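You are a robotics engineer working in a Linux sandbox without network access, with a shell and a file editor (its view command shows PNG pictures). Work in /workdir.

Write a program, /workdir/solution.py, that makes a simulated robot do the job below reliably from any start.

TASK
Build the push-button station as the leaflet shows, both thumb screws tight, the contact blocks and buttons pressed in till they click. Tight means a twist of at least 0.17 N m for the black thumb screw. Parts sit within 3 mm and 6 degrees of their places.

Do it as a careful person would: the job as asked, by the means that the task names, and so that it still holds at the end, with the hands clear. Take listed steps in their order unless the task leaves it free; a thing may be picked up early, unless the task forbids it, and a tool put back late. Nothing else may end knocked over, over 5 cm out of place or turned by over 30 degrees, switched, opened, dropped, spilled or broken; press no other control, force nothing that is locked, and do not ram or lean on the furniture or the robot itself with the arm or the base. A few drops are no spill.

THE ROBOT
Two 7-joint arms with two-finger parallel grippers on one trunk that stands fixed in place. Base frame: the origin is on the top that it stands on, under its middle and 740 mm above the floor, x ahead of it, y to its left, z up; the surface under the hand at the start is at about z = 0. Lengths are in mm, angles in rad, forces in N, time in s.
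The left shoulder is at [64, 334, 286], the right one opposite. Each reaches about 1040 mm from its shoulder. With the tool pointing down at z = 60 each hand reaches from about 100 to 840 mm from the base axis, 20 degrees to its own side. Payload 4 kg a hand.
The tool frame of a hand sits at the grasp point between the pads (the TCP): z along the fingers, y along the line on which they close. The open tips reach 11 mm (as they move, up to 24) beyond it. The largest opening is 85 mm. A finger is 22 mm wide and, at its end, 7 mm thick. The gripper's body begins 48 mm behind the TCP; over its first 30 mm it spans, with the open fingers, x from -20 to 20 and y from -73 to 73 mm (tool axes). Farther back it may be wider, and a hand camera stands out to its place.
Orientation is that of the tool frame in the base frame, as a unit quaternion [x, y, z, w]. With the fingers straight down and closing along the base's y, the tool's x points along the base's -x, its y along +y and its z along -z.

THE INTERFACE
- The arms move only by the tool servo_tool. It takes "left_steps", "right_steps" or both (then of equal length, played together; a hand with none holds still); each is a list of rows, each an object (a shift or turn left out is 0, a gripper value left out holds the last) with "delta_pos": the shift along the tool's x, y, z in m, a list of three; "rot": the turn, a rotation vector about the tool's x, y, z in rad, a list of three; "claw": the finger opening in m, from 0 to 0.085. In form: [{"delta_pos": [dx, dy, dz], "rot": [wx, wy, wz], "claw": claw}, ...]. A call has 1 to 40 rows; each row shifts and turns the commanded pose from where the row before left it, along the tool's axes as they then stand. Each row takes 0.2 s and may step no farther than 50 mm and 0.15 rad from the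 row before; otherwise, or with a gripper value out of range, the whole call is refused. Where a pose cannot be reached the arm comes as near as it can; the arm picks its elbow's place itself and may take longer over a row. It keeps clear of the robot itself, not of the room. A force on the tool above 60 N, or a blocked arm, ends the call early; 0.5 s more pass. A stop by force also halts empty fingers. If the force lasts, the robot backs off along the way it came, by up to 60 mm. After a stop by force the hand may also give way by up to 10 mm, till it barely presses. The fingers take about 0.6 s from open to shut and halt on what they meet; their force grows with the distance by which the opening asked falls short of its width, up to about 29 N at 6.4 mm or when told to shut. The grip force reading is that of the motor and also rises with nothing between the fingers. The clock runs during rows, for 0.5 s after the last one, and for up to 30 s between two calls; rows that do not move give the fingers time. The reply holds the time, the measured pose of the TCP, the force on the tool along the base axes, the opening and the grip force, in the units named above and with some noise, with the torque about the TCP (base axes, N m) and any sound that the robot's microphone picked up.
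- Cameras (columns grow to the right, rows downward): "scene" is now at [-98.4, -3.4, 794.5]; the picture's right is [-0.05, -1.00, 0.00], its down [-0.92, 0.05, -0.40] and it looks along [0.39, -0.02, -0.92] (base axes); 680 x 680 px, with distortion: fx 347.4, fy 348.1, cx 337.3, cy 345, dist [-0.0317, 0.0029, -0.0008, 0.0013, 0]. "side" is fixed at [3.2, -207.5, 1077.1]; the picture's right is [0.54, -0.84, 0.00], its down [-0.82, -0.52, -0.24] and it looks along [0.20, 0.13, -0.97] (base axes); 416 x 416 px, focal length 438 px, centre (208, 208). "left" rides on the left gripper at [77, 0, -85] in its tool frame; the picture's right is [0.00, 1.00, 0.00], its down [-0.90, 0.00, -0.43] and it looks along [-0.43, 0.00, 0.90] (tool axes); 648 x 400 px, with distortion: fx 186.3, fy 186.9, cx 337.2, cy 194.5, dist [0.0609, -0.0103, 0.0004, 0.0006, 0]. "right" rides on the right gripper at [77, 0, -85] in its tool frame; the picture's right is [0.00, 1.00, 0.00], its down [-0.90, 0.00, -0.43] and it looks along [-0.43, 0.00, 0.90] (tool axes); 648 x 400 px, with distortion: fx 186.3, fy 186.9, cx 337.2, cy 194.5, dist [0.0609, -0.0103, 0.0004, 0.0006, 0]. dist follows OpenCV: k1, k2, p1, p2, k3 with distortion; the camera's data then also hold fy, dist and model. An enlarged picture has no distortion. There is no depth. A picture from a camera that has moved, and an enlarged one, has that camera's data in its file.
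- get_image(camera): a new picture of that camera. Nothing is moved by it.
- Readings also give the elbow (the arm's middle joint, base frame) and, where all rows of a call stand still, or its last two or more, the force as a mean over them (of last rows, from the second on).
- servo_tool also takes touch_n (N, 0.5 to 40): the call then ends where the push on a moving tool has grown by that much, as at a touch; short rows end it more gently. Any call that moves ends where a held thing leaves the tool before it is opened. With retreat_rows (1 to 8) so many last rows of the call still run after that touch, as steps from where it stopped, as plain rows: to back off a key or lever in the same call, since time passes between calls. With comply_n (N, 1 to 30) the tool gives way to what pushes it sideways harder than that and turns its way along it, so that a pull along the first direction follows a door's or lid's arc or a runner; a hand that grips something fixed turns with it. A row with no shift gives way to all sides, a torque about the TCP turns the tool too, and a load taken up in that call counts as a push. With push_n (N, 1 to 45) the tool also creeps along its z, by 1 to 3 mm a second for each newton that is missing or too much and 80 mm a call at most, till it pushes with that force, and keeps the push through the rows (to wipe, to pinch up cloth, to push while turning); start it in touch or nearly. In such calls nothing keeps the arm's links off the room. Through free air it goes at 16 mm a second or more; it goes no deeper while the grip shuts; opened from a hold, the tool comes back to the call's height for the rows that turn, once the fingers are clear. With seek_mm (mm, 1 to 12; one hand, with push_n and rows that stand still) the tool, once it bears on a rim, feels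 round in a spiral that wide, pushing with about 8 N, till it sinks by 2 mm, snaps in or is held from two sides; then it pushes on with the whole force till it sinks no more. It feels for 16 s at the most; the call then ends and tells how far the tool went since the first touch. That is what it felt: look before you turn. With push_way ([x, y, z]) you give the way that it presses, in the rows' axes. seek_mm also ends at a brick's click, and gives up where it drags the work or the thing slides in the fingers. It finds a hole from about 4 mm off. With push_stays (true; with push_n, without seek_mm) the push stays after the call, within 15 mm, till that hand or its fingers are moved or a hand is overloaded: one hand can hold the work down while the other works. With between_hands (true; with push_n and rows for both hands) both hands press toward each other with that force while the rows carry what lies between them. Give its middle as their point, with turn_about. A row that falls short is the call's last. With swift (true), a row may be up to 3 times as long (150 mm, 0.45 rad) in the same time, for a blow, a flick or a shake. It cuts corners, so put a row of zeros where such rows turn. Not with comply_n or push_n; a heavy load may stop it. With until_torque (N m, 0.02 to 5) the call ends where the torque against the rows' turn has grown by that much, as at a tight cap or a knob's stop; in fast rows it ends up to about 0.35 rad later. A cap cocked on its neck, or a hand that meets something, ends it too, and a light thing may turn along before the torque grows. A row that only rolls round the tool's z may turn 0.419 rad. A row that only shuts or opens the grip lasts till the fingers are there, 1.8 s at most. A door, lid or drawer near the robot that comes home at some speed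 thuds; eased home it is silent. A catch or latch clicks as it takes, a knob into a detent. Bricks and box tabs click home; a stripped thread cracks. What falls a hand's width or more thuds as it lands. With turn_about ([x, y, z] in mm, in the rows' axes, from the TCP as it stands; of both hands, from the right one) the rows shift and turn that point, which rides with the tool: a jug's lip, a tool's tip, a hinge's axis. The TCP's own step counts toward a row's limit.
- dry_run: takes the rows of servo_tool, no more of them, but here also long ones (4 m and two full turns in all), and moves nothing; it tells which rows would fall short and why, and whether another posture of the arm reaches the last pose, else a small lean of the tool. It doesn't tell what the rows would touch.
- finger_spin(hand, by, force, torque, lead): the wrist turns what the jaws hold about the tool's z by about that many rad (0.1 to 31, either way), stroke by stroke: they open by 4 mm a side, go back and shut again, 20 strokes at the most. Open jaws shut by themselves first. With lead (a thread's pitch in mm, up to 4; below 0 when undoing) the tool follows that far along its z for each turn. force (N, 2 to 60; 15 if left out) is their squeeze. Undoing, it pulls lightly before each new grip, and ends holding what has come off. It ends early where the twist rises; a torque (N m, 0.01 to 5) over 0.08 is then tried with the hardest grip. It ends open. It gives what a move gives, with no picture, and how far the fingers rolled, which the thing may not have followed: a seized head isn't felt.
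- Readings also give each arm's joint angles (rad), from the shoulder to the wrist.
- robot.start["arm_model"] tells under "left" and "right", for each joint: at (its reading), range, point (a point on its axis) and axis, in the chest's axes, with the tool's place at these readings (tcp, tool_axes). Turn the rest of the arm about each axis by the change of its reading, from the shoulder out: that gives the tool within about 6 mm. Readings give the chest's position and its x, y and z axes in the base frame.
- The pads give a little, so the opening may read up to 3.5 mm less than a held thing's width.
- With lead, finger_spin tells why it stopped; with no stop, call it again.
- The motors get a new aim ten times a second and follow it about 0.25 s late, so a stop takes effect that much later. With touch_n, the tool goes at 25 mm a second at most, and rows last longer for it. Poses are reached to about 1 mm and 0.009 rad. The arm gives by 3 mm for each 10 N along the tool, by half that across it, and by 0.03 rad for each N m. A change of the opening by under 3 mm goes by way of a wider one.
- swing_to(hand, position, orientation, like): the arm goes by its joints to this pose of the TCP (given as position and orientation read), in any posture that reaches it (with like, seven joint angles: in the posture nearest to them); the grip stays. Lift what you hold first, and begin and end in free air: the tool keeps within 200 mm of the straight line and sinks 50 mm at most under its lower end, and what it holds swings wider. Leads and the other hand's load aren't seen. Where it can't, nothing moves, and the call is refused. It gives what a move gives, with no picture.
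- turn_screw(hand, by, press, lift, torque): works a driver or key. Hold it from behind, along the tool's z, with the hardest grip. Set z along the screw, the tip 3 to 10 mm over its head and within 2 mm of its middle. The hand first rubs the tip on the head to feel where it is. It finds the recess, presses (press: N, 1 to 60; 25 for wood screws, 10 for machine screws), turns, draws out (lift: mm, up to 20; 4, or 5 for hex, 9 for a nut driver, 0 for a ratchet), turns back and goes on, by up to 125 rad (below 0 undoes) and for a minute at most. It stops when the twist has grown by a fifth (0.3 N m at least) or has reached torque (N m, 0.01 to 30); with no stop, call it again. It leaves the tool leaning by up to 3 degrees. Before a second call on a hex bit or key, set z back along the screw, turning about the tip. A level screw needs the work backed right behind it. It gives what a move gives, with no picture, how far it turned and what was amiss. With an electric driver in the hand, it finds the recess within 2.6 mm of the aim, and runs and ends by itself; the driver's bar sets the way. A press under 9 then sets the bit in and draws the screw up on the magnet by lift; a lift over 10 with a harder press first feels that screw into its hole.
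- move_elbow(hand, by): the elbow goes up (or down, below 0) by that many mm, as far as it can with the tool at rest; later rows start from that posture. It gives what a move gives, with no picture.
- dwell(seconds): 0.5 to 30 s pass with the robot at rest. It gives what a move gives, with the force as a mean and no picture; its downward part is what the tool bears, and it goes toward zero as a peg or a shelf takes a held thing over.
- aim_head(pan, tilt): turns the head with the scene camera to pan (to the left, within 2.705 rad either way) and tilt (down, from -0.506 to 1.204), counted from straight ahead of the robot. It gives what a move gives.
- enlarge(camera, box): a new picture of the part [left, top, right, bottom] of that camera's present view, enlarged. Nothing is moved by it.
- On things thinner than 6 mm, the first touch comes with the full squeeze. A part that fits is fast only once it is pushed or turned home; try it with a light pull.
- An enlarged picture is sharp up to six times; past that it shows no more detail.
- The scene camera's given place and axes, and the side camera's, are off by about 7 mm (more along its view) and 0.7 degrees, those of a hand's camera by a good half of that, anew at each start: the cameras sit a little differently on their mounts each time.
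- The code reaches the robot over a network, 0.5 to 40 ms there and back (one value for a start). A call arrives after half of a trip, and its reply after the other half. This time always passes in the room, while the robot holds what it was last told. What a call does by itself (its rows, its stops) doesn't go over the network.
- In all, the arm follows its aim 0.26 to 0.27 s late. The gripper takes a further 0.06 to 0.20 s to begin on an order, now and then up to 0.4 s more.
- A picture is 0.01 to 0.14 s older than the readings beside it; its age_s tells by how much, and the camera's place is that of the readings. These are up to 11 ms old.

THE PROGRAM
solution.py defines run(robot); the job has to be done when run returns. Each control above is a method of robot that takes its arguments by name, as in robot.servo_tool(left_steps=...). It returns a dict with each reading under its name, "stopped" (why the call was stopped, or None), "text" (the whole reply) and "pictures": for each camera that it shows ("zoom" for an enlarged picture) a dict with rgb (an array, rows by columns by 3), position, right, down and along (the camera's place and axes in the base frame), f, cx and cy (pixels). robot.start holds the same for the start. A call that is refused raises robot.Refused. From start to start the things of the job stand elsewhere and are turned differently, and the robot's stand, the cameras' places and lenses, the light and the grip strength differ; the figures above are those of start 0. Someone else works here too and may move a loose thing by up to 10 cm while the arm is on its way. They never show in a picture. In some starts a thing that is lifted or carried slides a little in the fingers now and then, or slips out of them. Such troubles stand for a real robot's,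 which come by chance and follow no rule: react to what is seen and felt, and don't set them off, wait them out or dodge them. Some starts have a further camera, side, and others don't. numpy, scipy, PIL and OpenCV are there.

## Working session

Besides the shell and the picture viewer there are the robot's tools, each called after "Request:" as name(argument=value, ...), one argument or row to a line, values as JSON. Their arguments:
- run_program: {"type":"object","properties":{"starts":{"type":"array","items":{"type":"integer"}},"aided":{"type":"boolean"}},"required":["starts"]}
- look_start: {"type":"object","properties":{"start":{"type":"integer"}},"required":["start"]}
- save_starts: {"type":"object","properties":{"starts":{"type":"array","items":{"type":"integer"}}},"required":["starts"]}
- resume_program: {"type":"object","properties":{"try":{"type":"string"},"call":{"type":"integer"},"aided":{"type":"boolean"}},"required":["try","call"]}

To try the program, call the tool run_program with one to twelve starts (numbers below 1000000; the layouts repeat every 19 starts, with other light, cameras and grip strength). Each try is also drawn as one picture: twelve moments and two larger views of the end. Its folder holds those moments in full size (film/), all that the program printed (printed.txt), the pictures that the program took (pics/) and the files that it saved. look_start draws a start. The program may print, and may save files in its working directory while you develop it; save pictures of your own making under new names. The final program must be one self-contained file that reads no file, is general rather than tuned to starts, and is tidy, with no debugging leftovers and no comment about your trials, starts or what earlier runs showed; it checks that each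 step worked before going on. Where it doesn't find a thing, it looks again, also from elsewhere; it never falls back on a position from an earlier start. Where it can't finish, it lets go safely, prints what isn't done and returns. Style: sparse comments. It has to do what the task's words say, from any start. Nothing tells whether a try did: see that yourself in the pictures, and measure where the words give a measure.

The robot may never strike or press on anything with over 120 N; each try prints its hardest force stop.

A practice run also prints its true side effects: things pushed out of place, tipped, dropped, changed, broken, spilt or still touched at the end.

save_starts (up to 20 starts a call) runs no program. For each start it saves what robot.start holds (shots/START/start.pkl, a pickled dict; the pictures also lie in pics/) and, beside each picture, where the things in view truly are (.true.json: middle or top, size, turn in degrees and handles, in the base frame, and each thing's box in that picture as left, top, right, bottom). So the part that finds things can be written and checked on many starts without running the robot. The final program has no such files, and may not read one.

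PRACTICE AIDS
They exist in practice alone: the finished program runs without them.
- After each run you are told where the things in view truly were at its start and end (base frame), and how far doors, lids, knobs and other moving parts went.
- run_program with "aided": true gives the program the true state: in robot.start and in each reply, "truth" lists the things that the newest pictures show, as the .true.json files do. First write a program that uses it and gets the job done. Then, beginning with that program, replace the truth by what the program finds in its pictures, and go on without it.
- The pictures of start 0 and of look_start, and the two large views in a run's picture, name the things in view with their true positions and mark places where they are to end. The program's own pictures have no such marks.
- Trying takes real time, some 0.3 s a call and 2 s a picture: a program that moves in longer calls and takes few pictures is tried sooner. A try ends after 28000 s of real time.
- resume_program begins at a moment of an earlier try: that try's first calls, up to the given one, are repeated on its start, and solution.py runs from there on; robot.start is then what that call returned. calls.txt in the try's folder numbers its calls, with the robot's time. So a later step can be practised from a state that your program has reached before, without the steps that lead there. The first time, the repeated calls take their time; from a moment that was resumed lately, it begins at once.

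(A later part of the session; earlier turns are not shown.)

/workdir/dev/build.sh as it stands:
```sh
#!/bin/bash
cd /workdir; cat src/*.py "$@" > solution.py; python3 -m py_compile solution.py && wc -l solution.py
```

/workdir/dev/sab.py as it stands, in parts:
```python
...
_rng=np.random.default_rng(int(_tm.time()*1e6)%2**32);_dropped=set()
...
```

```bash
cd /workdir && sed -n 96,175p runs/035_start308/log.txt | cut -c1-300
```

```text
 211    321 push 8  [ 0.1  0.8 46.2] t0.4 y-0.1 F [-0.8 -0.8  4.3] w 58.2 
 212    323 push 1  [ 0.2  0.6 46.2] t0.3 y-0.1 F [-0.2  0.1  0.2] w 58.2 
 216    327 station v68 wide True [ 0.07 -0.08  0.07] [1.0] [1.0]
 217    327 seat v69 cover s0.64 [ 0.1  0.5 46.6] t0.1 y-0.1
 217    327 == end cover part True done True real 505 cpu 69 peak 339 MB
 217    327 == begin left screw try 1
 217    327 PLAN screw right cost 0.6/0.0 w22.5+14 lean 0 slant 2 fit at [249.3 269.2  25.9] 2.4s
 220    336 scan right v70 [249.3 269.2  25.9] gone [] missing []
 221    336 refresh v71 True screw [248.8 269.   26. ] t0 s0.88 c323 sc674 moved [-0.5 -0.2  0.1] t0 n1
 221    336 PLAN screw right cost 0.1/0.0 w22.5+14 lean 0 slant 0 fit at [248.8 269.   26. ] 2.7s
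 222    336 == take 
 226    342 confirm v72 False s0.11 moved [0. 0. 0.]
 226    342 dismiss screw [248.8 269.   26. ]
 226    342 TROUBLE the screw doesn't lie as it did [25.7, 36.7]
 226    342 == recover
 230    347 == hunt 
 233    351 adopt scene v74 TAKEN screw [291.  184.6  21.4] t90 s0.81 c361 sc585
 233    351 scan scene v73 [320.   0.   0.] gone [] missing []
 234    351 scan scene v75 [320. 330.   0.] gone [] missing []
 235    351 scan scene v76 [ 320. -330.    0.] gone [] missing []
 235    351 == review
 238    362 station v77 wide True [-0.07  0.45 -0.14] [1.0, 0.98] [1.0, 0.98]
 239    362 seat v78 cover s0.74 [ 0.3  0.2 46.2] t0.7 y0.0
 239    362 == begin left screw try 2
 239    362 PLAN screw left cost 1.5/0.9 w22.5+22 lean 0 slant 0 fit at [313.  346.2  16. ] 5.0s
 242    373 scan left v79 [313.  346.2  16. ] gone [] missing []
 243    373 refresh v80 True screw [313.  346.4  15.8] t1 s0.92 c490 sc784 moved [ 0.1  0.2 -0.2] t1 n1
 243    373 PLAN screw left cost 1.0/1.0 w22.5+22 lean 0 slant 1 fit at [313.  346.4  15.8] 1.4s
 244    373 == take 
 248    378 confirm v81 True s0.73 moved [ 0.2 -0.2  0. ]
 252    383 trim 2 from [-0.9  0.1  1.8] to [-0.31  0.01 -0.28] 0.40deg
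 256    387 in_hand v82 True change [-0.2 -0.1  0.4] [ 0.   0.2 -0. ] vs nominal [-0.4 -0.1  0.1] [ 0.   0.4 -0. ] ['0.82/592', '0.84/612'] w 22.8
 256    387 == deliver  left screw
 260    393 in_hand v83 True change [-0.2 -0.   0.3] [-0.1  0.6  0. ] vs nominal [-0.6 -0.1  0.4] [-0.1  1.1  0. ] ['0.80/609', '0.81/624'] w 22.8
 261    393 station v84 near True [-0.43  0.12 -0.05] [1.0, 1.0] [1.0, 1.0]
 274    406 trim 10 from [ 0.6  0.6 -0.6] to [-0.21  0.45  0.16] 0.49deg
 275    409 push 4  [-87.3   0.4  48.1] t0.7 y90.4 F [0.6 0.3 1.2] w 22.8 
 276    412 push 4  [-87.3   0.3  48.1] t0.7 y90.4 F [2.  0.9 4.2] w 22.8 
 277    471 spin 12.0 [-87.   -1.6  92.3] t1.7 y167.9 j7 1.361 0.496 w 34.7 fingers rolled: 12.008 / strokes: 6
 284    478 trim 6 from [0.3 0.4 0.1] to [-0.14  0.33 -0.18] 0.24deg
 285    526 spin 12.0 [-87.3  -1.1  91.7] t0.5 y20.4 j7 0.534 2.566 w 32.9 fingers rolled: 12.008 / strokes: 5
 291    532 trim 5 from [ 0.1  0.7 -0.1] to [ 0.34 -0.38  0.65] 0.16deg
 292    589 spin 12.0 [-87.4  -1.1  89.5] t0.7 y52.4 j7 2.573 2.084 w 34.5 fingers rolled: 12.008 / strokes: 5
 293    590 trim 0 from [ 0.2 -0.2 -0.1] to [ 0.24 -0.18 -0.11] 0.11deg
 294    615 spin 12.0 [-87.7  -0.8  90.2] t0.4 y151.0 j7 2.098 0.74 w 34.5 fingers rolled: 1.972 / strokes: 3 / stopped: the twist at the wrist rose to the torque asked for
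 299    620 trim 4 from [-0.6  0.   0.6] to [ 0.44 -0.18 -0.31] 0.49deg
 300    631 spin 12.0 [-86.5  -0.6  90.4] t0.5 y143.6 j7 0.726 0.824 w 34.5 fingers rolled: 0.017 / strokes: 2 / stopped: the twist at the wrist rose to the torque asked for
 303    634 station v85 wide True [-1.11  0.09 -0.22] [0.79, 0.91] [0.75, 0.9]
 304    634 seat v86 screw s0.74 [-87.    0.   44.3] t0.3 y-0.2
 304    634 == end left screw part True done True real 873 cpu 88 peak 339 MB
 304    634 == begin right screw try 1
 304    634 PLAN screw right cost 5.3/0.4 w22.5+9 lean -60 slant 30 fit at [291.  184.6  21.4] 1.3s
 308    649 scan right v87 [291.  184.6  21.4] gone [] missing []
 309    649 refresh v88 True screw [290.5 183.7  21.3] t90 s0.96 c91 sc466 moved [-0.5 -1.  -0.1] t90 n1
 309    649 PLAN screw right cost 4.5/0.4 w22.5+9 lean -60 slant 30 fit at [290.5 183.7  21.3] 1.0s
 310    649 == take 
 314    654 confirm v89 True s0.96 moved [ 0.4  0.1 -0.5]
 324    665 trim 8 from [-0.5 -1.4  1.3] to [-0.37 -0.05 -0.51] 0.27deg
 328    669 in_hand v90 True change [-0.6  0.   0.1] [ 0.1 -1.8 -0.1] vs nominal [-0.2  0.  -0.1] [ 0.1 -2.  -0.1] ['0.94/465', '0.93/464'] w 22.5
 328    669 == deliver  right screw
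 333    677 in_hand v91 True change [0.1 0.  0.1] [ 0.  -0.1 -0. ] vs nominal [-0.1  0.   0. ] [ 0.1 -2.1 -0.2] ['0.96/541', '0.77/472'] w 22.5
 334    677 station v92 near True [-0.83 -1.6   0.08] [1.0, 0.63] [1.0, 0.63]
 339    682 trim 2 from [ 0.4  1.2 -0.6] to [ 0.08  0.01 -0.32] 0.29deg
 340    685 push 4  [87.3  0.4 49.3] t0.7 y-30.2 F [ 0.4 -0.   0.8] w 22.5 
 341    688 push 4  [87.3  0.4 49.3] t0.7 y-30.2 F [ 0.9 -0.2  3.7] w 22.5 
 342    690 push 1  [87.3  0.4 49.3] t0.7 y-30.2 F [ 0.1 -0.   1.3] w 22.5 
 346    694 station v93 wide True [ 0.83  0.1  -0.35] [0.93, 0.71] [0.85, 0.72]
 347    694 seat v94 screw s0.88 [87.3  1.2 49. ] t0.4 y-0.0
 347    694 == end right screw part True done False real 940 cpu 94 peak 339 MB
 347    694 == begin right screw try 2
 347    694 == fasten right screw
 351    702 station v95 near True [0.09 1.25 0.31] [0.87, 0.99] [0.87, 0.99]
 363    715 trim 10 from [-0.1 -0.1 -1.5] to [-0.46  0.07 -0.69] 0.03deg
 364    764 spin 12.0 [86.5 -0.8 92.3] t0.3 y-147.7 j7 0.887 -1.208 w 34.3 fingers rolled: 12.008 / strokes: 5
 372    771 trim 7 from [0.6 0.1 0. ] to [-0.49  0.37 -0.16] 0.42deg
 373    829 spin 12.0 [87.5 -0.7 91.5] t1.0 y-115.5 j7 -1.185 -0.81 w 34.3 fingers rolled: 12.008 / strokes: 6
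 378    834 trim 4 from [ 0.7  0.1 -0.5] to [ 0.5   0.06 -0.24] 0.11deg
 379    882 spin 12.0 [88.4 -1.4 89. ] t0.5 y96.7 j7 -0.777 -2.827 w 34.3 fingers rolled: 12.008 / strokes: 5
 383    886 trim 3 from [ 0.8 -0.5  0.4] to [-0.11  0.06 -0.69] 0.11deg
 384    910 spin 12.0 [88.4 -1.  89. ] t0.2 y-158.6 j7 -2.847 -1.463 w 34.0 fingers rolled: 2.025 / strokes: 3 / stopped: the twist at the wrist rose to the torque asked for
```

```bash
cd /workdir && cat src/50_job.py
```

```text
# ---------------------------------------------------------------- the job

PLACES = ("left", "middle", "right")
PITCH = 0.8
# The twist asked for in each go at a screw, in N m: less in the last ones, should the fingers keep slipping.
TWISTS = (0.26,) * 6 + (0.22, 0.22, 0.2, 0.2)
TRIES = 20
# Spots from which to look for a part that the head's camera doesn't show: behind the shoulders first.
HAUNTS = [(190, 430), (190, -430), (400, 400), (400, -400), (450, 0), (180, 0), (320, 200), (320, -200), (320, 620), (560, 350), (560, -350)]


class Slot:
    """A part's place in the station. Above it, the part meets its opening at the height rim and is in it below entry."""

    def __init__(self, kind, place, position, rim, entry, force):
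        self.kind, self.sort, self.name = kind, kind.split()[-1], f"{place} {kind}".strip()
        self.T, self.rim, self.entry, self.force = shift(*position), rim, entry, force
        self.part, self.done, self.tries = None, False, 0


def leaflet_steps():
    top = BOX_TOP - COVER_LIP + COVER_TOP
    blocks = [Slot(f"{colour} block", place, (x, SEAT_Y, BOX_FLOOR), 5.5, 4, 20)
              for colour, place, x in zip(("green", "red", "green"), PLACES, SEATS)]
    buttons = [Slot(f"{colour} button", place, (x, SEAT_Y, top + PLATE_TOP - STEM), STEM, 12, 20)
               for colour, place, x in zip(COLOURS, PLACES, SEATS)]
    return [blocks[0], blocks[2], blocks[1],
            Slot("cover", "", (0, 0, BOX_TOP - COVER_LIP), COVER_LIP, 1.5, 8),
            *(Slot("screw", place, (x, 0, 48.6), top - 48.6, 4, 4) for place, x in (("left", -SCREW_X), ("right", SCREW_X))),
            *(Slot(f"{colour} plate", place, (x, SEAT_Y - PLATE_HOLE, top), 2.0, 1.2, 4)
              for colour, place, x in zip(COLOURS, PLACES, SEATS)),
            buttons[0], buttons[2], buttons[1]]


class Job:
    def __init__(self, robot):
        self.body = Body(robot)
        self.room, self.eyes, self.slots = self.body.room, Eyes(self.body), leaflet_steps()
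        self.ready, self.hunts = False, 0

    def goal(self, slot):
        covers = [] if slot.sort in ("block", "cover") else self.eyes.fitted("cover")
        return (covers[0].T @ shift(z=COVER_LIP - BOX_TOP) if covers else self.eyes.box.T) @ slot.T

    def height(self, hand, slot):
        """How far the held part is above its place."""
        return self.body.carried(hand).T[2, 3] - slot.T[2, 3]

    # Getting ready

    def prepare(self):
        body, eyes = self.body, self.eyes
        for hand in HANDS:
            if np.abs(body.joints(hand) - body.parked(hand)).max() > 0.3:
                body.glide(hand, shift(-40, 0, max(400 - body.aim[hand][2, 3], 20)) @ body.aim[hand])
        for hand in HANDS:
            body.swing(hand, body.parked(hand))
        body.note(body.robot.aim_head(pan=0.0, tilt=1.17))
        eyes.box.T = eyes.furnish().T
        for hand in HANDS:
            views = []
            for i, (x, y, distance) in enumerate(((-60, 0, 150), (0, 40, 110), (60, 0, 150), (0, -40, 110))):
                self.look_at(apply(eyes.box.T, [x, y, BOX_TOP]), [hand], distance, yaw_of(eyes.box.T) + i * np.pi / 2)
                views.append(eyes.view(hand, eyes.box.corners, 25))
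            eyes.calibrate(hand, views)
        self.stand_clear()
        eyes.calibrate_scene()
        eyes.furnish()
        self.hunt(list(PARTS), 2)
        self.ready = True

    def look_at(self, spot, *options):
        for _ in range(4):
            reach = Planner(self.body).lookout(spot, *options)
            if reach and self.body.bring(reach):
                self.body.open(reach.hand, reach.opening)
                return reach.hand
        raise Trouble("there is no room to look")

    def stand_clear(self):
        for hand in HANDS:
            self.body.park(hand)

    def hunt(self, kinds, haunts=len(HAUNTS)):
        """Look over the table, and with the hands' cameras in its corners while any of these kinds is missing."""
        self.stand_clear()
        self.eyes.survey()
        heading = 2.4 * self.hunts if self.hunts else None
        for kind in set(kinds) & set(self.eyes.missing()) if self.ready else ():
            self.eyes.search_station(self.look_at(apply(self.eyes.box.T, [0, 0, BOX_TOP]), HANDS, 130, heading), kind)
        for spot in lifted(np.array(HAUNTS[:haunts]), 0.0):
            if set(kinds) & set(self.eyes.missing()) and Planner(self.body).lookout(spot, HANDS, 190):
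                self.eyes.scan(self.look_at(spot, HANDS, 190, heading), spot, 170)
        self.hunts += self.ready and bool(set(kinds) & set(self.eyes.missing()))

    # Taking and leaving

    def examine(self, thing):
        """Look at a part from two opposite sides, along the box."""
        for heading in yaw_of(self.eyes.box.T) + np.array([0, np.pi]):
            if thing in self.room.things and Planner(self.body).lookout(thing.middle, HANDS, 100):
                self.eyes.study(self.look_at(thing.middle, HANDS, 100, heading), thing)

    def approach(self, slot):
        """Bring a hand over a part, and look and plan by turns till the plan stands. What lies on the station comes first."""
        body, studied, examined = self.body, [], []
        for looks in range(12):
            if slot.kind in self.eyes.missing() and not (looks and self.eyes.loose(slot.kind)):
                self.hunt([slot.kind])
            parts = self.room.strays()[:1] or self.eyes.loose(slot.kind)
            if not parts:
                slot.tries += TRIES // 3
                self.eyes.forget()
                raise Trouble(f"no {slot.kind} can be found")
            doubtful = [part for part in parts if part not in examined and
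                        (part in studied and part.support < 0.65 or self.room.strays() and len(part.sightings) < 2)]
            plan = not doubtful and plan_for(body, parts, self.goal(slot) if parts[0].kind == slot.kind else None)
            if not plan:
                part = (doubtful or parts)[0]
                if part in examined:
                    self.eyes.dismiss(part)
                    break
                examined.append(part)
                self.examine(part)
                continue
            length, angle = apart(body.aim[plan.reach.hand], plan.reach.hover)
            if studied[-1:] != [plan.thing] or length > 25 or angle > 0.3:
                if not body.bring(plan.reach):
                    continue
                body.open(plan.reach.hand, max(plan.reach.opening, 60) if self.roomy(plan.reach) else plan.reach.opening)
                if studied.count(plan.thing) < 3:
                    studied.append(plan.thing)
                    self.eyes.study(plan.reach.hand, plan.thing)
                    continue
            if body.can_reach(plan.reach):
                return plan
        self.room.barred.clear()
        slot.tries += TRIES // 10
        raise Trouble(f"there is no way to take the {slot.kind}")

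    def roomy(self, reach):
        return min(self.room.hand_room(self.room.cloud(), reach.hover, 60)) > 8

    def take(self, plan):
        body, hand, thing, grasp = self.body, plan.reach.hand, plan.thing, plan.grasp
        body.glide(hand, plan.reach.hover)
        if abs(body.width(hand) - plan.reach.opening) > 1:
            body.open(hand, plan.reach.opening)
        body.glide(hand, plan.reach.T @ shift(z=-42))
        if not self.eyes.confirm(hand, thing):
            self.eyes.dismiss(thing)
            raise Trouble(f"the {thing.kind} doesn't lie as it did")
        T = thing.T @ grasp.T
        self.grip(hand, thing, grasp, plan.reach.opening)
        body.glide(hand, shift(z=12) @ T, step=4)
        body.glide(hand, shift(z=70) @ T)
        self.inspect_grip(hand)

    def grip(self, hand, thing, grasp, opening):
        body, T = self.body, thing.T @ grasp.T
        body.glide(hand, T @ shift(z=-38))
        body.trim(hand, T @ shift(z=-38), 0.8)
        if body.glide(hand, T @ shift(z=-1), touch=4) and apart(body.tool(hand), T)[0] > 3.5:
            raise Trouble(f"the fingers met something before the {thing.kind}")
        body.trim(hand, T, 0.45)
        body.open(hand, 0)
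        if body.width(hand) < 1.5:
            # The part may lie lower than it seemed.
            body.open(hand, opening)
            if body.glide(hand, T @ shift(z=4), step=1.5, touch=2):
                body.glide(hand, body.aim[hand] @ shift(z=-0.5))
            thing.T = body.aim[hand] @ inv(T) @ thing.T
            body.open(hand, 0)
        if not grasp.least < body.width(hand) < grasp.width + 2.5:
            body.open(hand, opening)
            raise Trouble(f"the fingers missed the {thing.kind}")
        # The shutting fingers centre the part and square it up.
        grip = inv(body.tool(hand)) @ thing.T
        pinch = apply(grip @ grasp.T, [0, 0, tip_length(grasp.width) - 4])
        closing = (grip @ grasp.T)[:3, 1]
        grip = shift(pinch[0], 0, pinch[2]) @ turn(*np.cross(closing, [0, 1, 0])) @ shift(*-pinch) @ grip
        body.load[hand], thing.held, thing.sightings = Load(thing, grasp, grip), True, []

    def drag(self, plan):
        body, hand, T = self.body, plan.reach.hand, plan.reach.T
        body.glide(hand, plan.reach.hover)
        body.open(hand, 0)
        body.glide(hand, shift(z=25) @ T)
        body.trim(hand, shift(z=25) @ T, 0.8)
        if body.glide(hand, shift(z=-6) @ T, touch=3):
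            body.press(hand, 6)
            body.push(hand, 6, 30, plan.move)
            body.ease(hand)
            plan.thing.T = between(np.eye(4), plan.move, 0.6) @ plan.thing.T
        plan.thing.sightings = []
        self.back_off(hand)
        self.eyes.station(hand)

    def hand_over(self, hand):
        """Pass an upturned part to the other hand; return the hand that then holds it."""
        body, taker = self.body, other(hand)
        for _ in range(5):
            thing, grasp, grip = body.load[hand]
            exchange = Planner(body, thing).exchange(hand, grasp, grip)
            if not exchange:
                break
            if not body.bring(exchange.giver):
                continue
            body.open(taker, exchange.taker.opening)
            body.carried(hand).held = False
            try:
                arrived = body.bring(exchange.taker, alone=False)
            finally:
                thing.held = True
            if arrived and body.can_reach(exchange.taker, 0):
                self.inspect_grip(hand)
                try:
                    self.grip(taker, body.carried(hand), exchange.grasp, exchange.taker.opening)
                except Trouble:
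                    self.back_off(taker)
                    raise
                body.open(hand, grasp.width + 8)
                body.load[hand] = None
                self.back_off(hand)
                self.inspect_grip(taker)
                return taker
        raise Trouble(f"there is no way to turn the {thing.kind} over")

    def holds(self, hand):
        load = self.body.load[hand]
        return bool(load) and self.body.width(hand) > 0.3 * load.grasp.width

    def inspect_grip(self, hand):
        if not self.holds(hand):
            raise Trouble(f"the {self.body.load[hand].thing.kind} has left the fingers")
        if not self.eyes.in_hand(hand):
            raise Trouble(f"the {self.body.load[hand].thing.kind} sits strangely in the fingers")

    def let_go(self, hand, opening):
        body = self.body
        body.ease(hand)
        thing = body.carried(hand)
        body.open(hand, opening)
        body.load[hand], thing.held = None, False
        self.back_off(hand)

    def back_off(self, hand):
        start = self.body.aim[hand]
        self.body.glide(hand, start @ shift(z=-15), step=5)
        self.body.glide(hand, start @ shift(z=-HOVER))

    def lay_aside(self, hand):
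        body = self.body
        for _ in range(6):
            thing, grasp, grip = body.load[hand]
            reach = Planner(body, thing).siding(hand, grasp, grip)
            if not reach:
                break
            if not body.bring(reach):
                continue
            body.rest(hand)
            body.carried(hand)
            self.eyes.scan(hand, reach.T[:3, 3], 125)
            if Planner(body, thing).vacant(reach, grasp, grip) and body.can_reach(reach):
                body.glide(hand, shift(z=15) @ reach.T)
                body.glide(hand, shift(z=-6) @ reach.T, step=2, touch=2)
                self.let_go(hand, reach.opening)
                thing.shifted = True
                return self.eyes.study(hand, thing)
        raise Trouble(f"there is no place to put the {thing.kind} down")

    # Fitting

    def deliver(self, hand, slot):
        """Put the held part in its place. Say whether it is there; if not, it is still held."""
        body, clear = self.body, (62 if slot.sort in ("block", "cover") else 80) - slot.T[2, 3]
        for _ in range(5):
            thing, grasp, grip = body.load[hand]
            planner, goal = Planner(body, thing), self.goal(slot)
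            reach = planner.berth(hand, grasp, grip, goal) or planner.berth(hand, grasp, grip, goal := shift(z=1.5) @ goal)
            if not reach:
                return False
            spin = inv(goal) @ reach.T @ grip

            def above(height):
                return shift(z=height) @ self.goal(slot) @ spin @ inv(body.load[hand].grip)

            if not (body.bring(reach) and body.can_reach(reach)):
                continue
            body.glide(hand, above(clear))
            self.inspect_grip(hand)
            self.sight(hand, slot)
            if apart(above(0), reach.T)[0] > 3.5 or apart(above(0), reach.T)[1] > 0.1:
                body.glide(hand, shift(z=30) @ body.aim[hand])
                continue
            body.glide(hand, above(clear))
            if self.lower(hand, slot, above):
                slot.part, thing.fitted = thing, True
                self.finish(hand, slot, reach)
                return True
            body.ease(hand)
            body.glide(hand, shift(z=8) @ body.aim[hand], step=3)
            body.glide(hand, reach.hover)
            self.inspect_grip(hand)
        return False

    def sight(self, hand, slot):
        """See exactly where a part's place is. The cover hides too much for a close view."""
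        if not (slot.sort != "cover" and self.eyes.station(hand, self.goal(slot)[:3, 3]) or self.eyes.station(hand)):
            raise Trouble("the box doesn't stand as it did")

    def lower(self, hand, slot, above):
        """Feel the held part into its opening; say whether it went in."""
        def entered():
            return "snap" in body.sounds or self.height(hand, slot) < slot.entry

        body = self.body
        body.sounds = ""
        body.trim(hand, body.aim[hand], 0.8)
        if body.glide(hand, above(slot.rim + 3), touch=4) and self.height(hand, slot) > slot.rim + 4.5:
            return False
        body.trim(hand, above(slot.rim + 3))
        body.press(hand, min(slot.force, 8), 7 + int(slot.rim / 2))
        if not entered() and slot.sort == "block":
            body.push(hand, 15, 5)
        if not entered():
            body.push(hand, max(slot.force, 8), 10, seek_mm=3)
        if not self.holds(hand):
            raise Trouble(f"the {slot.kind} has left the fingers")
        return entered()

    def finish(self, hand, slot, reach):
        """With the part in its place and still held: fasten it if this grasp will do, let go, and look."""
        body, thing = self.body, slot.part
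        if slot.sort in ("block", "button"):
            if "snap" not in body.sounds:
                body.press(hand, slot.force)
            slot.done = "snap" in body.sounds
        elif slot.sort == "screw":
            if lean_of(body.aim[hand]) < 0.06 and Planner(body, thing).sweep(body.aim[hand], 36) > 5:
                body.load[hand], thing.held, thing.T = None, False, self.goal(slot)
                self.tighten(hand, slot)
        else:
            slot.done = True
        if body.load[hand]:
            self.let_go(hand, reach.opening)
        else:
            self.back_off(hand)
        self.eyes.station(hand, without=thing)
        self.check(hand, slot)

    def tighten(self, hand, slot):
        """Turn the screw till the twist has been reached twice, setting the hand back on its axis between the goes."""
        body, turned, stops = self.body, 0, 0
        for torque in TWISTS:
            stopped = body.note(body.robot.finger_spin(hand=hand, by=12.0, force=20.0, torque=torque, lead=PITCH))
            body.aim[hand], turned = body.tool(hand), turned + body.reply["fingers rolled"]
            stops += "torque asked" in (stopped or "")
            if stops == 2:
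                slot.done = True
                return
            tips = max(21 - turned * PITCH / (2 * np.pi), 17.5)
            T = levelled(body.tool(hand) @ DOWN) @ DOWN
            T[:3, 3] = apply(self.goal(slot), [0, 0, tips + tip_length(22.5)])
            body.glide(hand, T, step=2)
            body.trim(hand, T, 0.5)

    def check(self, hand, slot):
        """Look whether the part sits in its place; if not, it counts as loose again."""
        thing, goal = slot.part, self.goal(slot)
        if slot.sort == "screw":
            thing.T = goal @ shift(z=-4.6 * slot.done)
        T = self.eyes.seat(hand, thing)
        if T is not None:
            thing.T = T
            if slot.sort in ("block", "button", "screw") or (np.array(apart(goal, T)) < (2.3, 0.05)).all():
                return
        slot.part, slot.done, thing.fitted = None, False, False

    def fasten(self, slot):
        """Press a part home with the fingertips, or take a screw from straight above and tighten it."""
        body, thing, screw = self.body, slot.part, slot.sort == "screw"
        top = 21.5 if screw else thing.shape.corners[:, 2].max()
        planner = Planner(body, thing)
        reach = planner.overhead(top, 22.5 if screw else 0)
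        if not reach:
            raise Trouble(f"the {slot.name} can't be reached from above")
        hand, offset = reach.hand, inv(self.goal(slot)) @ reach.T
        offset[:2, 3] = 0
        if not (body.bring(reach) and body.can_reach(reach)):
            return
        body.open(hand, 40 if screw else 0)
        self.sight(hand, slot)
        T = self.goal(slot) @ offset
        body.glide(hand, shift(z=25) @ T)
        body.glide(hand, shift(z=0 if screw else 4) @ T, touch=4)
        body.trim(hand, body.aim[hand])
        if screw:
            self.tighten(hand, slot)
        else:
            body.sounds = ""
            for force in (12, 25, 38):
                if "snap" not in body.sounds:
                    body.press(hand, force)
            slot.done = "snap" in body.sounds
            body.ease(hand)
            thing.T = shift(z=body.tool(hand)[2, 3] - T[2, 3]) @ thing.T
        self.back_off(hand)
        self.eyes.station(hand)
        self.check(hand, slot)

    # Putting things right

    def free_hands(self):
        body = self.body
        for hand in HANDS:
            body.rest(hand)
            body.ease(hand)
            body.aim[hand], load = body.tool(hand), body.load[hand]
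            if load and load.thing.fitted:
                self.let_go(hand, body.width(hand) + 6)
            elif load and self.holds(hand):
                body.glide(hand, shift(z=max(0, 135 - body.aim[hand][2, 3])) @ body.aim[hand], step=10)
                self.lay_aside(hand)
            else:
                if load:
                    self.room.things.remove(load.thing)
                    body.load[hand] = None
                if body.aim[hand][2, 3] < 120:
                    self.back_off(hand)

    def review(self):
        """See that the box stands where it did, and that the parts which only lie in their places are still there."""
        for again in (False, True):
            if again:
                self.stand_clear()
                self.eyes.find_station()
            hand = self.look_at(apply(self.eyes.box.T, [0, 0, BOX_TOP]), HANDS, 110)
            if self.eyes.station(hand):
                break
        held = {slot.kind.replace("button", "plate").replace("screw", "cover")
                for slot in self.slots if slot.part and slot.sort in ("button", "screw")}
        for slot in self.slots:
            if slot.part and (not slot.done or slot.sort in ("cover", "plate") and slot.kind not in held):
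                self.check(hand, slot)

    def recover(self):
        self.free_hands()
        if self.ready:
            self.hunt(list(PARTS))
            self.review()

    def put_down(self):
        """As a last resort, lower what is held till it rests on something, and let go."""
        for hand in HANDS:
            if self.holds(hand):
                self.body.glide(hand, shift(z=-self.body.carried(hand).corners[:, 2].min() - 3) @ self.body.aim[hand], touch=2)
                self.let_go(hand, self.body.width(hand) + 10)

    def attempt(self, step, *arguments):
        try:
            step(*arguments)
        except Exception as trouble:
            print(f"Trouble: {trouble}")
            return False
        return True

    def advance(self, slot):
        if not self.ready:
            return self.prepare()
        if slot.part:
            return self.fasten(slot)
        plan = self.approach(slot)
        if plan.purpose == "drag":
            return self.drag(plan)
        self.take(plan)
        hand = self.hand_over(plan.reach.hand) if plan.purpose == "pass" else plan.reach.hand
        if plan.purpose == "aside" or not self.deliver(hand, slot):
            self.lay_aside(hand)

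    def undone(self):
        return [slot for slot in self.slots if not slot.done]

    def work(self):
        while self.undone() and self.undone()[0].tries < TRIES and not any(self.body.load.values()):
            slot = self.undone()[0]
            slot.tries += 1
            if not self.attempt(self.advance, slot) and not self.attempt(self.recover):
                self.attempt(self.put_down)
                self.attempt(self.recover)
        self.attempt(self.put_down)
        self.attempt(self.stand_clear)


def run(robot):
    job = Job(robot)
    job.work()
    print("Not done: " + ", ".join(slot.name for slot in job.undone()) if job.undone() else "The station is built.")
```

```bash
cd /workdir && cat dev/x1.py dev/sab.py; cat src/45_eyes.py
```

```text
DROP={'cover':.3,'screw':.5,'plate':.3,'button':.8};EARLY={'cover':.2,'screw':.4,'plate':.15,'button':.4,'block':.2};LAST=12;BELIEF=0

# ---- development: drop parts on purpose over the station, to practise recovery
_rng=np.random.default_rng(int(_tm.time()*1e6)%2**32);_dropped=set()
_lower=Job.lower
def _sab(s,hand,slot,above):
    if slot.sort in DROP and slot.name not in _dropped and _rng.random()<DROP[slot.sort]:
        _dropped.add(slot.name);b=s.body
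        off=s.eyes.box.T[:3,:3]@[_rng.uniform(-22,22),_rng.uniform(-5,12),_rng.uniform(4,45)]
        b.glide(hand,shift(z=off[2])@b.aim[hand])
        b.glide(hand,shift(*off[:2])@b.aim[hand]@turn(z=_rng.uniform(-.5,.5) if slot.sort!='cover' else 0,y=_rng.uniform(-.3,.3)))
        L('SABOTAGE',slot.name,off)
        b.open(hand,b.width(hand)+14);b.rest(hand,4);b.open(hand,0)
        raise Trouble('dropped on purpose')
    return _lower(s,hand,slot,above)
Job.lower=_sab
_steps=leaflet_steps
def leaflet_steps(): return _steps()[:LAST]
TRIES=14
_deliver=Job.deliver
def _sab2(s,hand,slot):
    if slot.sort in EARLY and slot.name not in _dropped and _rng.random()<EARLY[slot.sort]:
        _dropped.add(slot.name);b=s.body
        b.glide(hand,shift(*_rng.uniform(-25,25,2),_rng.uniform(0,50))@b.aim[hand]@turn(y=_rng.uniform(-.3,.3)*(slot.sort!='cover')))
        L('SABOTAGE early',slot.name)
        b.open(hand,min(85,b.width(hand)+14));b.rest(hand,4);b.open(hand,0)
        raise Trouble('dropped on purpose, early')
    return _deliver(s,hand,slot)
Job.deliver=_sab2
_advance=Job.advance
def _sab3(s,slot):
    if s.ready and slot.name not in _moved and _rng.random()<BELIEF:
        _moved.add(slot.name);c=s.eyes.box.T;d=shift(*_rng.uniform(-45,45,2))@turn(z=_rng.uniform(-.25,.25))
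        L('SABOTAGE belief',_P(d));s.eyes.move_station(c@d,[t for t in s.room.things if t.fitted])
    return _advance(s,slot)
_moved=set()
Job.advance=_sab3
# ---------------------------------------------------------------- looking

PARTS = {"green block": 2, "red block": 1, "cover": 1, "screw": 2,
         **{f"{colour} {sort}": 1 for colour in COLOURS for sort in ("plate", "button")}}
SHOWN_AS = {"pale": ["cover"], **{colour: [kind for kind in PARTS if kind.startswith(colour)] for colour in COLOURS},
            "plain": ["screw", "green button", "blue button", "green block", "red block"]}
ON_TABLE = (6, 6, 1e-3, 1e-4, 1e-4, 0.05)


def around(spot, radius):
    return spot + radius * np.r_[np.eye(3), -np.eye(3)] * [1, 1, 0.5]


def blobs(view, mask, height, least):
    """The patches of a mask that cover at least so many square millimetres, largest first: (spot, mask)."""
    mask = cv2.morphologyEx(mask.astype(np.uint8), cv2.MORPH_OPEN, np.ones((3, 3), np.uint8))
    count, labels, stats, centres = cv2.connectedComponentsWithStats(mask)
    spots = view.ground(centres, height)
    areas = [stats[i, cv2.CC_STAT_AREA] * view.grain(spots[i]) ** 2 if i else 0 for i in range(count)]
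    return [(spots[i], labels == i) for i in np.argsort(areas)[::-1][:6] if areas[i] >= least]


def nudged(T, x):
    return T @ shift(*x[:2]) @ turn(z=x[2])


class Eyes:
    """Finds things and keeps the room's list of them true."""

    def __init__(self, body):
        self.body, self.room, pictures = body, body.room, body.robot.start["pictures"]
        self.head = camera_pose(pictures["scene"])
        self.cameras = {name: Camera(pictures[name], self.head if name == "scene" else body.tool(name))
                        for name in ("scene", *HANDS)}
        self.box, self.mirages = self.room.box, []

    def base(self, name):
        return self.head if name == "scene" else self.body.tool(name)

    def all(self, kind):
        return [thing for thing in self.room.things if kind in (thing.kind, thing.sort)]

    def loose(self, kind):
        return [thing for thing in self.all(kind) if thing.loose]

    def fitted(self, kind):
        return [thing for thing in self.all(kind) if thing.fitted]

    def missing(self):
        return [kind for kind, count in PARTS.items() if len(self.all(kind)) < count]

    def dismiss(self, thing):
        """Strike off a part that isn't where it seemed to be. A sight that has misled twice is then ignored."""
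        self.room.things = [known for known in self.room.things if known is not thing]
        self.mirages.append(thing)

    def forget(self):
        """Begin afresh with the loose parts: one may have been taken for another."""
        self.room.things, self.mirages = [thing for thing in self.room.things if not thing.loose], []

    def dismissed(self, match):
        return sum(thing.kind == match.kind and np.linalg.norm(thing.middle - match.middle) < 25 for thing in self.mirages) > 1

    def picture(self, name, low, high):
        picture = self.body.robot.enlarge(camera=name, box=np.round(np.r_[low, high]).astype(int).tolist())["pictures"]["zoom"]
        if name == "scene":
            self.head = camera_pose(picture)
        return picture

    def view(self, name, points, margin=0.0, wide=False):
        """An enlarged picture of these points."""
        camera = self.cameras[name]
        local = apply(inv(self.base(name) @ camera.mount), points)
        depth = np.maximum(local[:, 2:], 30)
        pixels, pad = local[:, :2] / depth * camera.f + camera.centre, margin / depth * camera.f
        low, high = np.clip((pixels - pad).min(0), 0, camera.size), np.clip((pixels + pad).max(0), 0, camera.size)
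        half = np.minimum(max(((high - low) / camera.size).max(), 1 / 6), 1) * camera.size / 2
        centre = np.clip((low + high) / 2, half, camera.size - half)
        picture = self.picture(name, centre - half, centre + half)
        blind = self.body.solids(name) if wide or name == "scene" else ()
        return View(picture, camera, self.base(name), None if name == "scene" else self.body.width(name), blind)

    def near(self, spot, reach, without=None):
        """The things, but for the boards, that come this close to a spot."""
        return [thing for thing in self.room.things if thing is not without and thing.sort != "board"
                and np.linalg.norm(thing.middle - spot) < thing.shape.radius + reach]

    def hiders(self, thing):
        return self.near(thing.middle, thing.shape.radius + 60, thing)

    def levels(self, spot, reach):
        """The lowest and the highest level on which a part that lies about this spot may rest."""
        low, high = 0, 0
        for thing in (self.box, *self.all("board")):
            inside = (thing.shape.corners[:, :2].max(0) - np.abs(apply(inv(thing.T), spot)[:2])).min()
            if inside > -reach:
                high = max(high, {"box": 76, "button board": PLATE_REST}.get(thing.kind, BOARD_TOP))
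            if inside > reach and thing is not self.box:
                low = BOARD_TOP
        return low, high

    def off_table(self, view):
        rows, columns = np.mgrid[:view.size[1]:4, :view.size[0]:4]
        outside = self.room.on_table(view.ground(np.stack([columns, rows], -1), 0)) < 5
        return cv2.resize(np.uint8(outside.reshape(rows.shape)), tuple(view.size), interpolation=cv2.INTER_NEAREST) > 0

    # The table and what stands on it

    def furnish(self):
        """Find the table's edges, the leaflet and the two boards; return the box as this camera sees it."""
        view = self.view("scene", lifted(rectangle(900, 1700, 350), 0))
        paints = paint_maps(view.rgb, view.camera.table)
        top = [np.argwhere(mask)[::3, ::-1] for _, mask in blobs(view, paints["table"] > 0.7, 0, 20000)]
        if not top:
            raise Trouble("the table can't be seen")
        top = view.ground(np.concatenate(top), 0)[:, :2]
        normals = SIDES @ turn(z=np.radians((cv2.minAreaRect(np.float32(top))[2] + 45) % 90 - 45))[:2, :2].T
        self.room.table = np.c_[normals, np.percentile(top @ normals.T, 99.7, axis=0)]

        starts = [shift(x, y) @ turn(z=yaw - np.pi / 2) @ LEAFLET_LEAN
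                  for x, y, yaw in product(range(320, 640, 20), range(-400, 401, 25), np.linspace(-0.45, 0.45, 7))]
        found = [self.settle(view, "leaflet", starts, 4.0)]
        free = ~view.silhouette([found[0].corners]) & ~self.off_table(view)
        boxes = []
        for spot, _ in blobs(view, (paints["yellow"] > 0.5) & free, 30, 1500)[:2]:
            starts = [shift(spot[0] + x, spot[1] + y) @ turn(z=yaw)
                      for x, y, yaw in product((-15, 0, 15), (-15, 0, 15), np.arange(72) * np.pi / 36)]
            boxes.append(self.settle(self.view("scene", around(spot, 140)), "box", starts, 1.2))
        if not boxes:
            raise Trouble("the box can't be seen")
        free &= ~view.silhouette([strongest(boxes).corners])
        for spot, _ in blobs(view, (paints["wood"] > 0.5) & free, BOARD_TOP, 7000)[:2]:
            starts = [shift(spot[0] + x, spot[1] + y) @ turn(z=yaw)
                      for x, y, yaw in product(range(-50, 51, 25), range(-50, 51, 25), np.arange(48) * np.pi / 24)]
            close = self.view("scene", around(spot, 210))
            found.append(strongest(self.settle(close, kind, starts, 2.0) for kind in ("contact board", "button board")))
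        self.room.things = [thing for thing in self.room.things if thing.sort not in ("board", "leaflet")]
        for match in found:
            self.room.add(match)
        return strongest(boxes)

    def settle(self, view, kind, starts, grain):
        """Find a large thing that stands flat on the table."""
        clues = Clues(view, starts[len(starts) // 2][:3, 3], grain)
        poses = search(clues, kind, starts, [6 * grain, 6 * grain, 0], [0, 0, 0.08], keep=4)
        matches = [Match(clues, kind, T, ON_TABLE) for T in poses]
        if kind != "leaflet":
            matches += [Match(clues, kind, strongest(matches).T @ turn(z=yaw), ON_TABLE) for yaw in (np.pi / 2, np.pi, -np.pi / 2)]
        return strongest(matches)

    def box_in(self, view, grain):
        """The box as a camera that isn't yet calibrated sees it, and the same turned end for end."""
        clues = Clues(view, self.box.middle, grain)
        starts = [shift(*offset) @ self.box.T for offset in product((-14, 0, 14), (-14, 0, 14), (-6, 6))]

        def fitted(T):
            rough, _ = refine([view], self.box.shape, T, (8, 8, 8, 0.02, 0.02, 0.02), blur=2.5)
            return Match(clues, "box", rough, (8, 8, 8, 0.03, 0.03, 0.03))

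        best = strongest(map(fitted, search(clues, "box", starts, [8, 8, 5], [0.01, 0.01, 0.03], keep=6)))
        return [fitted(best.T @ turn(z=yaw)) for yaw in (0, np.pi)]

    def calibrate(self, hand, views):
        """Find from views of the box where it stands and how the camera sits on the hand."""
        camera, points = self.cameras[hand], self.box.shape.creases[::9, :3]
        matches = max(zip(*(self.box_in(view, 1.2) for view in views)), key=lambda way: sum(match.support for match in way))
        sights = [(view.base, apply(inv(view.T) @ match.T, points)) for view, match in zip(views, matches) if match.support > 0.8]
        start = levelled(strongest(matches).T)
        start[2, 3] = 0

        def misfit(x):
            gaps = []
            for base, seen in sights:
                meant = apply(inv(base @ camera.mount @ twist(x[3:])) @ nudged(start, x), points)
                gaps.append((meant[:, :2] / meant[:, 2:] * seen[:, 2:] - seen[:, :2]).ravel())
            return np.concatenate(gaps + [x[3:6] / 10, x[6:] * 100])

        fit = least_squares(misfit, np.zeros(9), x_scale=[1, 1, 0.01, 1, 1, 1, 0.01, 0.01, 0.01])
        if len(sights) < 3 or fit.fun.std() > 0.45:
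            raise Trouble(f"the {hand} camera's views of the box don't agree")
        self.box.T, camera.mount = nudged(start, fit.x), camera.mount @ twist(fit.x[3:])

    def calibrate_scene(self):
        view = self.view("scene", around(self.box.middle, 140))
        match = self.box_in(view, 1.2)[0]
        if match.support > 0.6:
            seen, _ = refine([view], match.shape, levelled(match.T), (8, 8, 10, 0.005, 0.005, 0.02))
            view.camera.mount = inv(view.base) @ self.box.T @ inv(seen) @ view.T

    # Loose parts

    def scan(self, name, spot, radius):
        """Look over a stretch of the table: drop the loose parts that have gone from it, add those that are new."""
        view = self.view(name, around(spot, radius), wide=True)
        paints, robot = paint_maps(view.rgb, view.camera.table), view.silhouette(view.robot)
        bare, seen = np.maximum(paints["table"], paints["wood"]) * (paints["dark"] < 0.5), []
        for thing in [thing for thing in self.room.things if thing.loose]:
            mask = view.silhouette([(thing.corners + thing.middle) / 2])
            if view.inside(view.pixels(thing.middle), 10) and mask.any() and not robot[mask].any():
                if bare[mask].mean() > 0.85:
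                    self.room.things.remove(thing)
                else:
                    seen.append(thing)
        closed = robot | self.off_table(view)
        for paint, kinds in SHOWN_AS.items():
            for _ in range(8):
                known = [thing.middle + (thing.corners - thing.middle) * (1.06 + 5 / thing.shape.radius)
                         for thing in self.room.things if thing.sort != "board" and (thing is not self.box or paint not in COLOURS)]
                mask = (paints[paint] > 0.5) & ~closed & ~view.silhouette(known)
                news = [blob for blob in blobs(view, mask, 25, {"pale": 2000, "plain": 200}.get(paint, 110))
                        if np.linalg.norm(blob[0] - spot) < 1.6 * radius]
                if not news or paint == "plain" and not set(kinds) & set(self.missing()):
                    break
                closed |= news[0][1]
                self.adopt(name, news[0][0], kinds, seen)
        return view

    def adopt(self, name, spot, kinds, seen):
        """Take a closer look at something new, and list it if it is a part."""
        reach = 100 if "cover" in kinds else 30
        view = self.view(name, around(spot, reach + 35), wide=True)
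        others = self.near(spot, 110)
        for match in recognise(view, kinds, spot, self.levels(spot, reach), others):
            unseen = [thing for thing in self.loose(match.kind) if thing not in seen and np.linalg.norm(thing.middle - match.middle) < 170]
            if match.support < 0.5 or match.score < 200 or Marks(view, match.shape, match.T, 1, others).share < 0.25 or self.dismissed(match):
                continue
            if match.kind not in self.missing():
                if not unseen or match.support < 0.7 or match.colour < 400:
                    continue
                self.room.things.remove(min(unseen, key=lambda thing: np.linalg.norm(thing.middle - match.middle)))
            seen.append(self.room.add(match))
            return

    def search_station(self, name, kind):
        """Look for a part that has fallen into the box or onto it."""
        found = []
        for x, y in product(np.linspace(-80, 80, 3 if kind == "cover" else 7), (0,)):
            spot = apply(self.box.T, [x, y, 65 if self.fitted("cover") or kind == "cover" else 30])
            view = self.view(name, around(spot, 130 if kind == "cover" else 60), wide=True)
            lowest = BOX_TOP - 12 if self.fitted("cover") else BOX_FLOOR
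            found += [match for match in recognise(view, [kind], spot, (lowest, 76), self.near(spot, 110))
                      if match.support > 0.6 and match.score > 250 and not match.miscoloured and not self.dismissed(match)
                      and all(np.linalg.norm(match.middle - twin.middle) > 15 for twin in self.all(match.sort))]
        if found:
            self.room.add(strongest(found))

    def survey(self):
        for y in (0, 330, -330):
            self.scan("scene", np.array([320.0, y, 0]), 300)
        for y in (400, -400) if self.missing() else ():
            self.scan("scene", np.array([450.0, y, 0]), 450)

    def refresh(self, hand, thing):
        """Fit a loose part anew in a close view, and in earlier ones while they agree. Say False if it has gone."""
        view, hiders = self.view(hand, thing.corners, 14, wide=True), self.hiders(thing)
        if Marks(view, thing.shape, thing.T, 1, hiders).share < 0.35:
            return True
        matches = recognise(view, [thing.kind], thing.middle, self.levels(thing.middle, thing.shape.radius + 5), hiders, [thing.T])
        best = matches[0]
        if thing.sightings and not (best.support > 0.85 and best.T[2, 2] > 0.9999):
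            joint = strongest(laid(best.clues, thing.kind, start.T, hiders, thing.sightings) for start in (thing, *matches[:3]))
            if min(joint.supports) > 0.5 and joint.supports[0] > best.support - 0.2:
                best = joint
        if best.support < 0.5 or best.score < 200 or best.miscoloured:
            return False
        thing.T, thing.support, thing.sightings = best.T, best.support, [*best.earlier[:2], best.clues]
        return True

    def study(self, hand, target):
        """Look closely at a loose part and at everything that lies next to it."""
        spot = target.middle
        view = self.scan(hand, spot, 125)
        for board in self.all("board"):
            board.T = refine([view], board.shape, board.T, (3, 3, 1e-3, 1e-4, 1e-4, 0.01), self.near(spot, 200), 2.0)[0]
        if target in self.room.things and not self.refresh(hand, target):
            self.room.things.remove(target)
            self.scan(hand, spot, 125)
        if target not in self.room.things and all(np.linalg.norm(thing.middle - spot) > 22 for thing in self.loose(target.kind)):
            self.dismiss(target)
        for thing in self.near(spot, 70, target):
            if thing.loose:
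                self.refresh(hand, thing)

    def confirm(self, hand, thing):
        """A last look before the grasp; say whether the part still lies as it did."""
        view = self.view(hand, thing.corners, 8)
        flat = abs(thing.T[2, 2]) > 0.9999
        spread = (1.5, 1.5, 0.2, 1e-4, 1e-4, 0.03) if flat else (1.5, 1.5, 1, 0.03, 0.03, 0.03)
        T, (support,) = refine([view], thing.shape, thing.T, spread, self.hiders(thing))
        if support < max(0.45, 0.65 * thing.support) or apart(T, thing.T)[0] > 3:
            return False
        thing.T = T
        return True

    # Parts in the hand and in the station

    def in_hand(self, hand):
        """Measure how the part sits in the fingers."""
        load = self.body.load[hand]
        view = self.view(hand, self.body.carried(hand).corners, 12)
        view.base = np.eye(4)
        clues = Clues(view, apply(load.grip, load.thing.shape.middle), 1.0 if load.thing.sort == "cover" else 0.6)
        kept = Match(clues, load.thing.kind, load.grip, (1.0, 0.4, 0.4, 0.01, 0.02, 0.01))
        slid = strongest(Match(clues, load.thing.kind, T, (2, 0.4, 2, 0.02, 0.1, 0.02))
                         for T in search(clues, load.thing.kind, [load.grip], [5, 0.3, 5], [0.02, 0.25, 0.02], keep=2))
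        if load.thing.sort == "cover" and slid.support < 0.75:
            slid = strongest([slid, *(Match(clues, "cover", T, (2, 0.4, 2, 0.02, 0.1, 0.02)) for T in lookalikes(slid.shape, slid.T))])
        best = slid if slid.support > kept.support + 0.12 and slid.score > kept.score else kept
        if best.support > 0.45:
            twisted = inv(best.T) @ load.grip
            self.body.load[hand] = load._replace(grip=best.T @ turn(z=yaw_of(twisted) * (best.shape.symmetry == 0)))
        return best.support > 0.45

    def station(self, hand, spot=None, without=None):
        """Fit the box, and the cover on it, anew; say whether they are there.

        With a spot, that is done in a close view of it; else in a view of the whole, and for a box that has slid a little.
        The part named in without has just been put in and is left where it is.
        """
        view = self.view(hand, self.box.corners, 15) if spot is None else self.view(hand, around(spot, 60))
        riders = [thing for thing in self.room.things if thing.fitted and thing is not without]
        things = [self.box] + [thing for thing in riders if thing.sort == "cover"]
        if self.body.load[hand]:
            self.body.carried(hand)

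        def fit(offset):
            def poses(x):
                box = nudged(self.box.T @ shift(*offset), x)
                return [box] + [nudged(box @ inv(self.box.T) @ cover.T, x[3:]) for cover in things[1:]]

            x, supports = align([(view, thing.shape, self.hiders(thing)) for thing in things],
                                lambda x: [(view.T, T) for T in poses(x)], (1.5, 1.5, 0.01, 0.3, 0.3, 0.003))
            return np.mean(supports) - 0.008 * np.hypot(*offset), poses(x)

        offsets = product((0, -3, 3, -6, 6), (0, -3, 3)) if spot is None else [(0, 0)]
        support, found = max(map(fit, offsets), key=lambda option: option[0])
        if support > 0.6:
            self.move_station(found[0], riders)
            things[-1].T = found[-1]
        return support > 0.6

    def find_station(self):
        """Find the box again with the head's camera after it has been moved."""
        view = self.view("scene", around(self.box.middle, 240))
        starts = [shift(x, y) @ self.box.T @ turn(z=yaw)
                  for x, y, yaw in product(range(-120, 121, 15), range(-120, 121, 15), np.linspace(-0.8, 0.8, 17))]
        rough = search(Clues(view, self.box.middle, 1.8), "box", starts, [8, 8, 0], [0, 0, 0.08], keep=3)
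        view = self.view("scene", around(apply(rough[0], self.box.shape.middle), 160))
        clues, riders = Clues(view, self.box.middle, 1.2), [thing for thing in self.room.things if thing.fitted]
        best = strongest(Match(clues, "box", T, ON_TABLE, [Thing(thing.kind, T @ inv(self.box.T) @ thing.T) for thing in riders])
                         for T in rough)
        if best.support > 0.5:
            self.move_station(best.T, riders)

    def move_station(self, T, riders):
        for thing in riders:
            thing.T = T @ inv(self.box.T) @ thing.T
        self.box.T = T

    def seat(self, hand, thing):
        """A part's pose in the station as a close view shows it, or None if it isn't there."""
        view = self.view(hand, thing.corners, 10)
        spread = (0.5, 0.5, 3, 0.03, 0.03, 0.02) if thing.sort in ("block", "button") else (1.5, 1.5, 0.7, 0.04, 0.04, 0.04)
        starts = [thing.T, lookalikes(thing.shape, thing.T)[0]] if thing.shape.symmetry == 1 else [thing.T]
        T, (support,) = max((refine([view], thing.shape, T, spread, self.hiders(thing)) for T in starts), key=lambda fit: fit[1])
        return T if support > 0.5 else None
```

```bash
cd /workdir && cp -r src src_bak5 && cat > dev/x1.py <<'EOF'
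DROP={};EARLY={};LAST=12;BELIEF=0.2
EOF
cat > dev/soft.py <<'EOF'

# ---- development: press too softly at first, to practise pressing home
_steps2=leaflet_steps
def leaflet_steps():
    slots=_steps2()
    for s in slots:
        if s.sort in('block','button') and _rng.random()<.7: s.force=2
    return slots
EOF
dev/build.sh dev/spy.py dev/x1.py dev/sab.py dev/soft.py
```

```text
2616 solution.py
```

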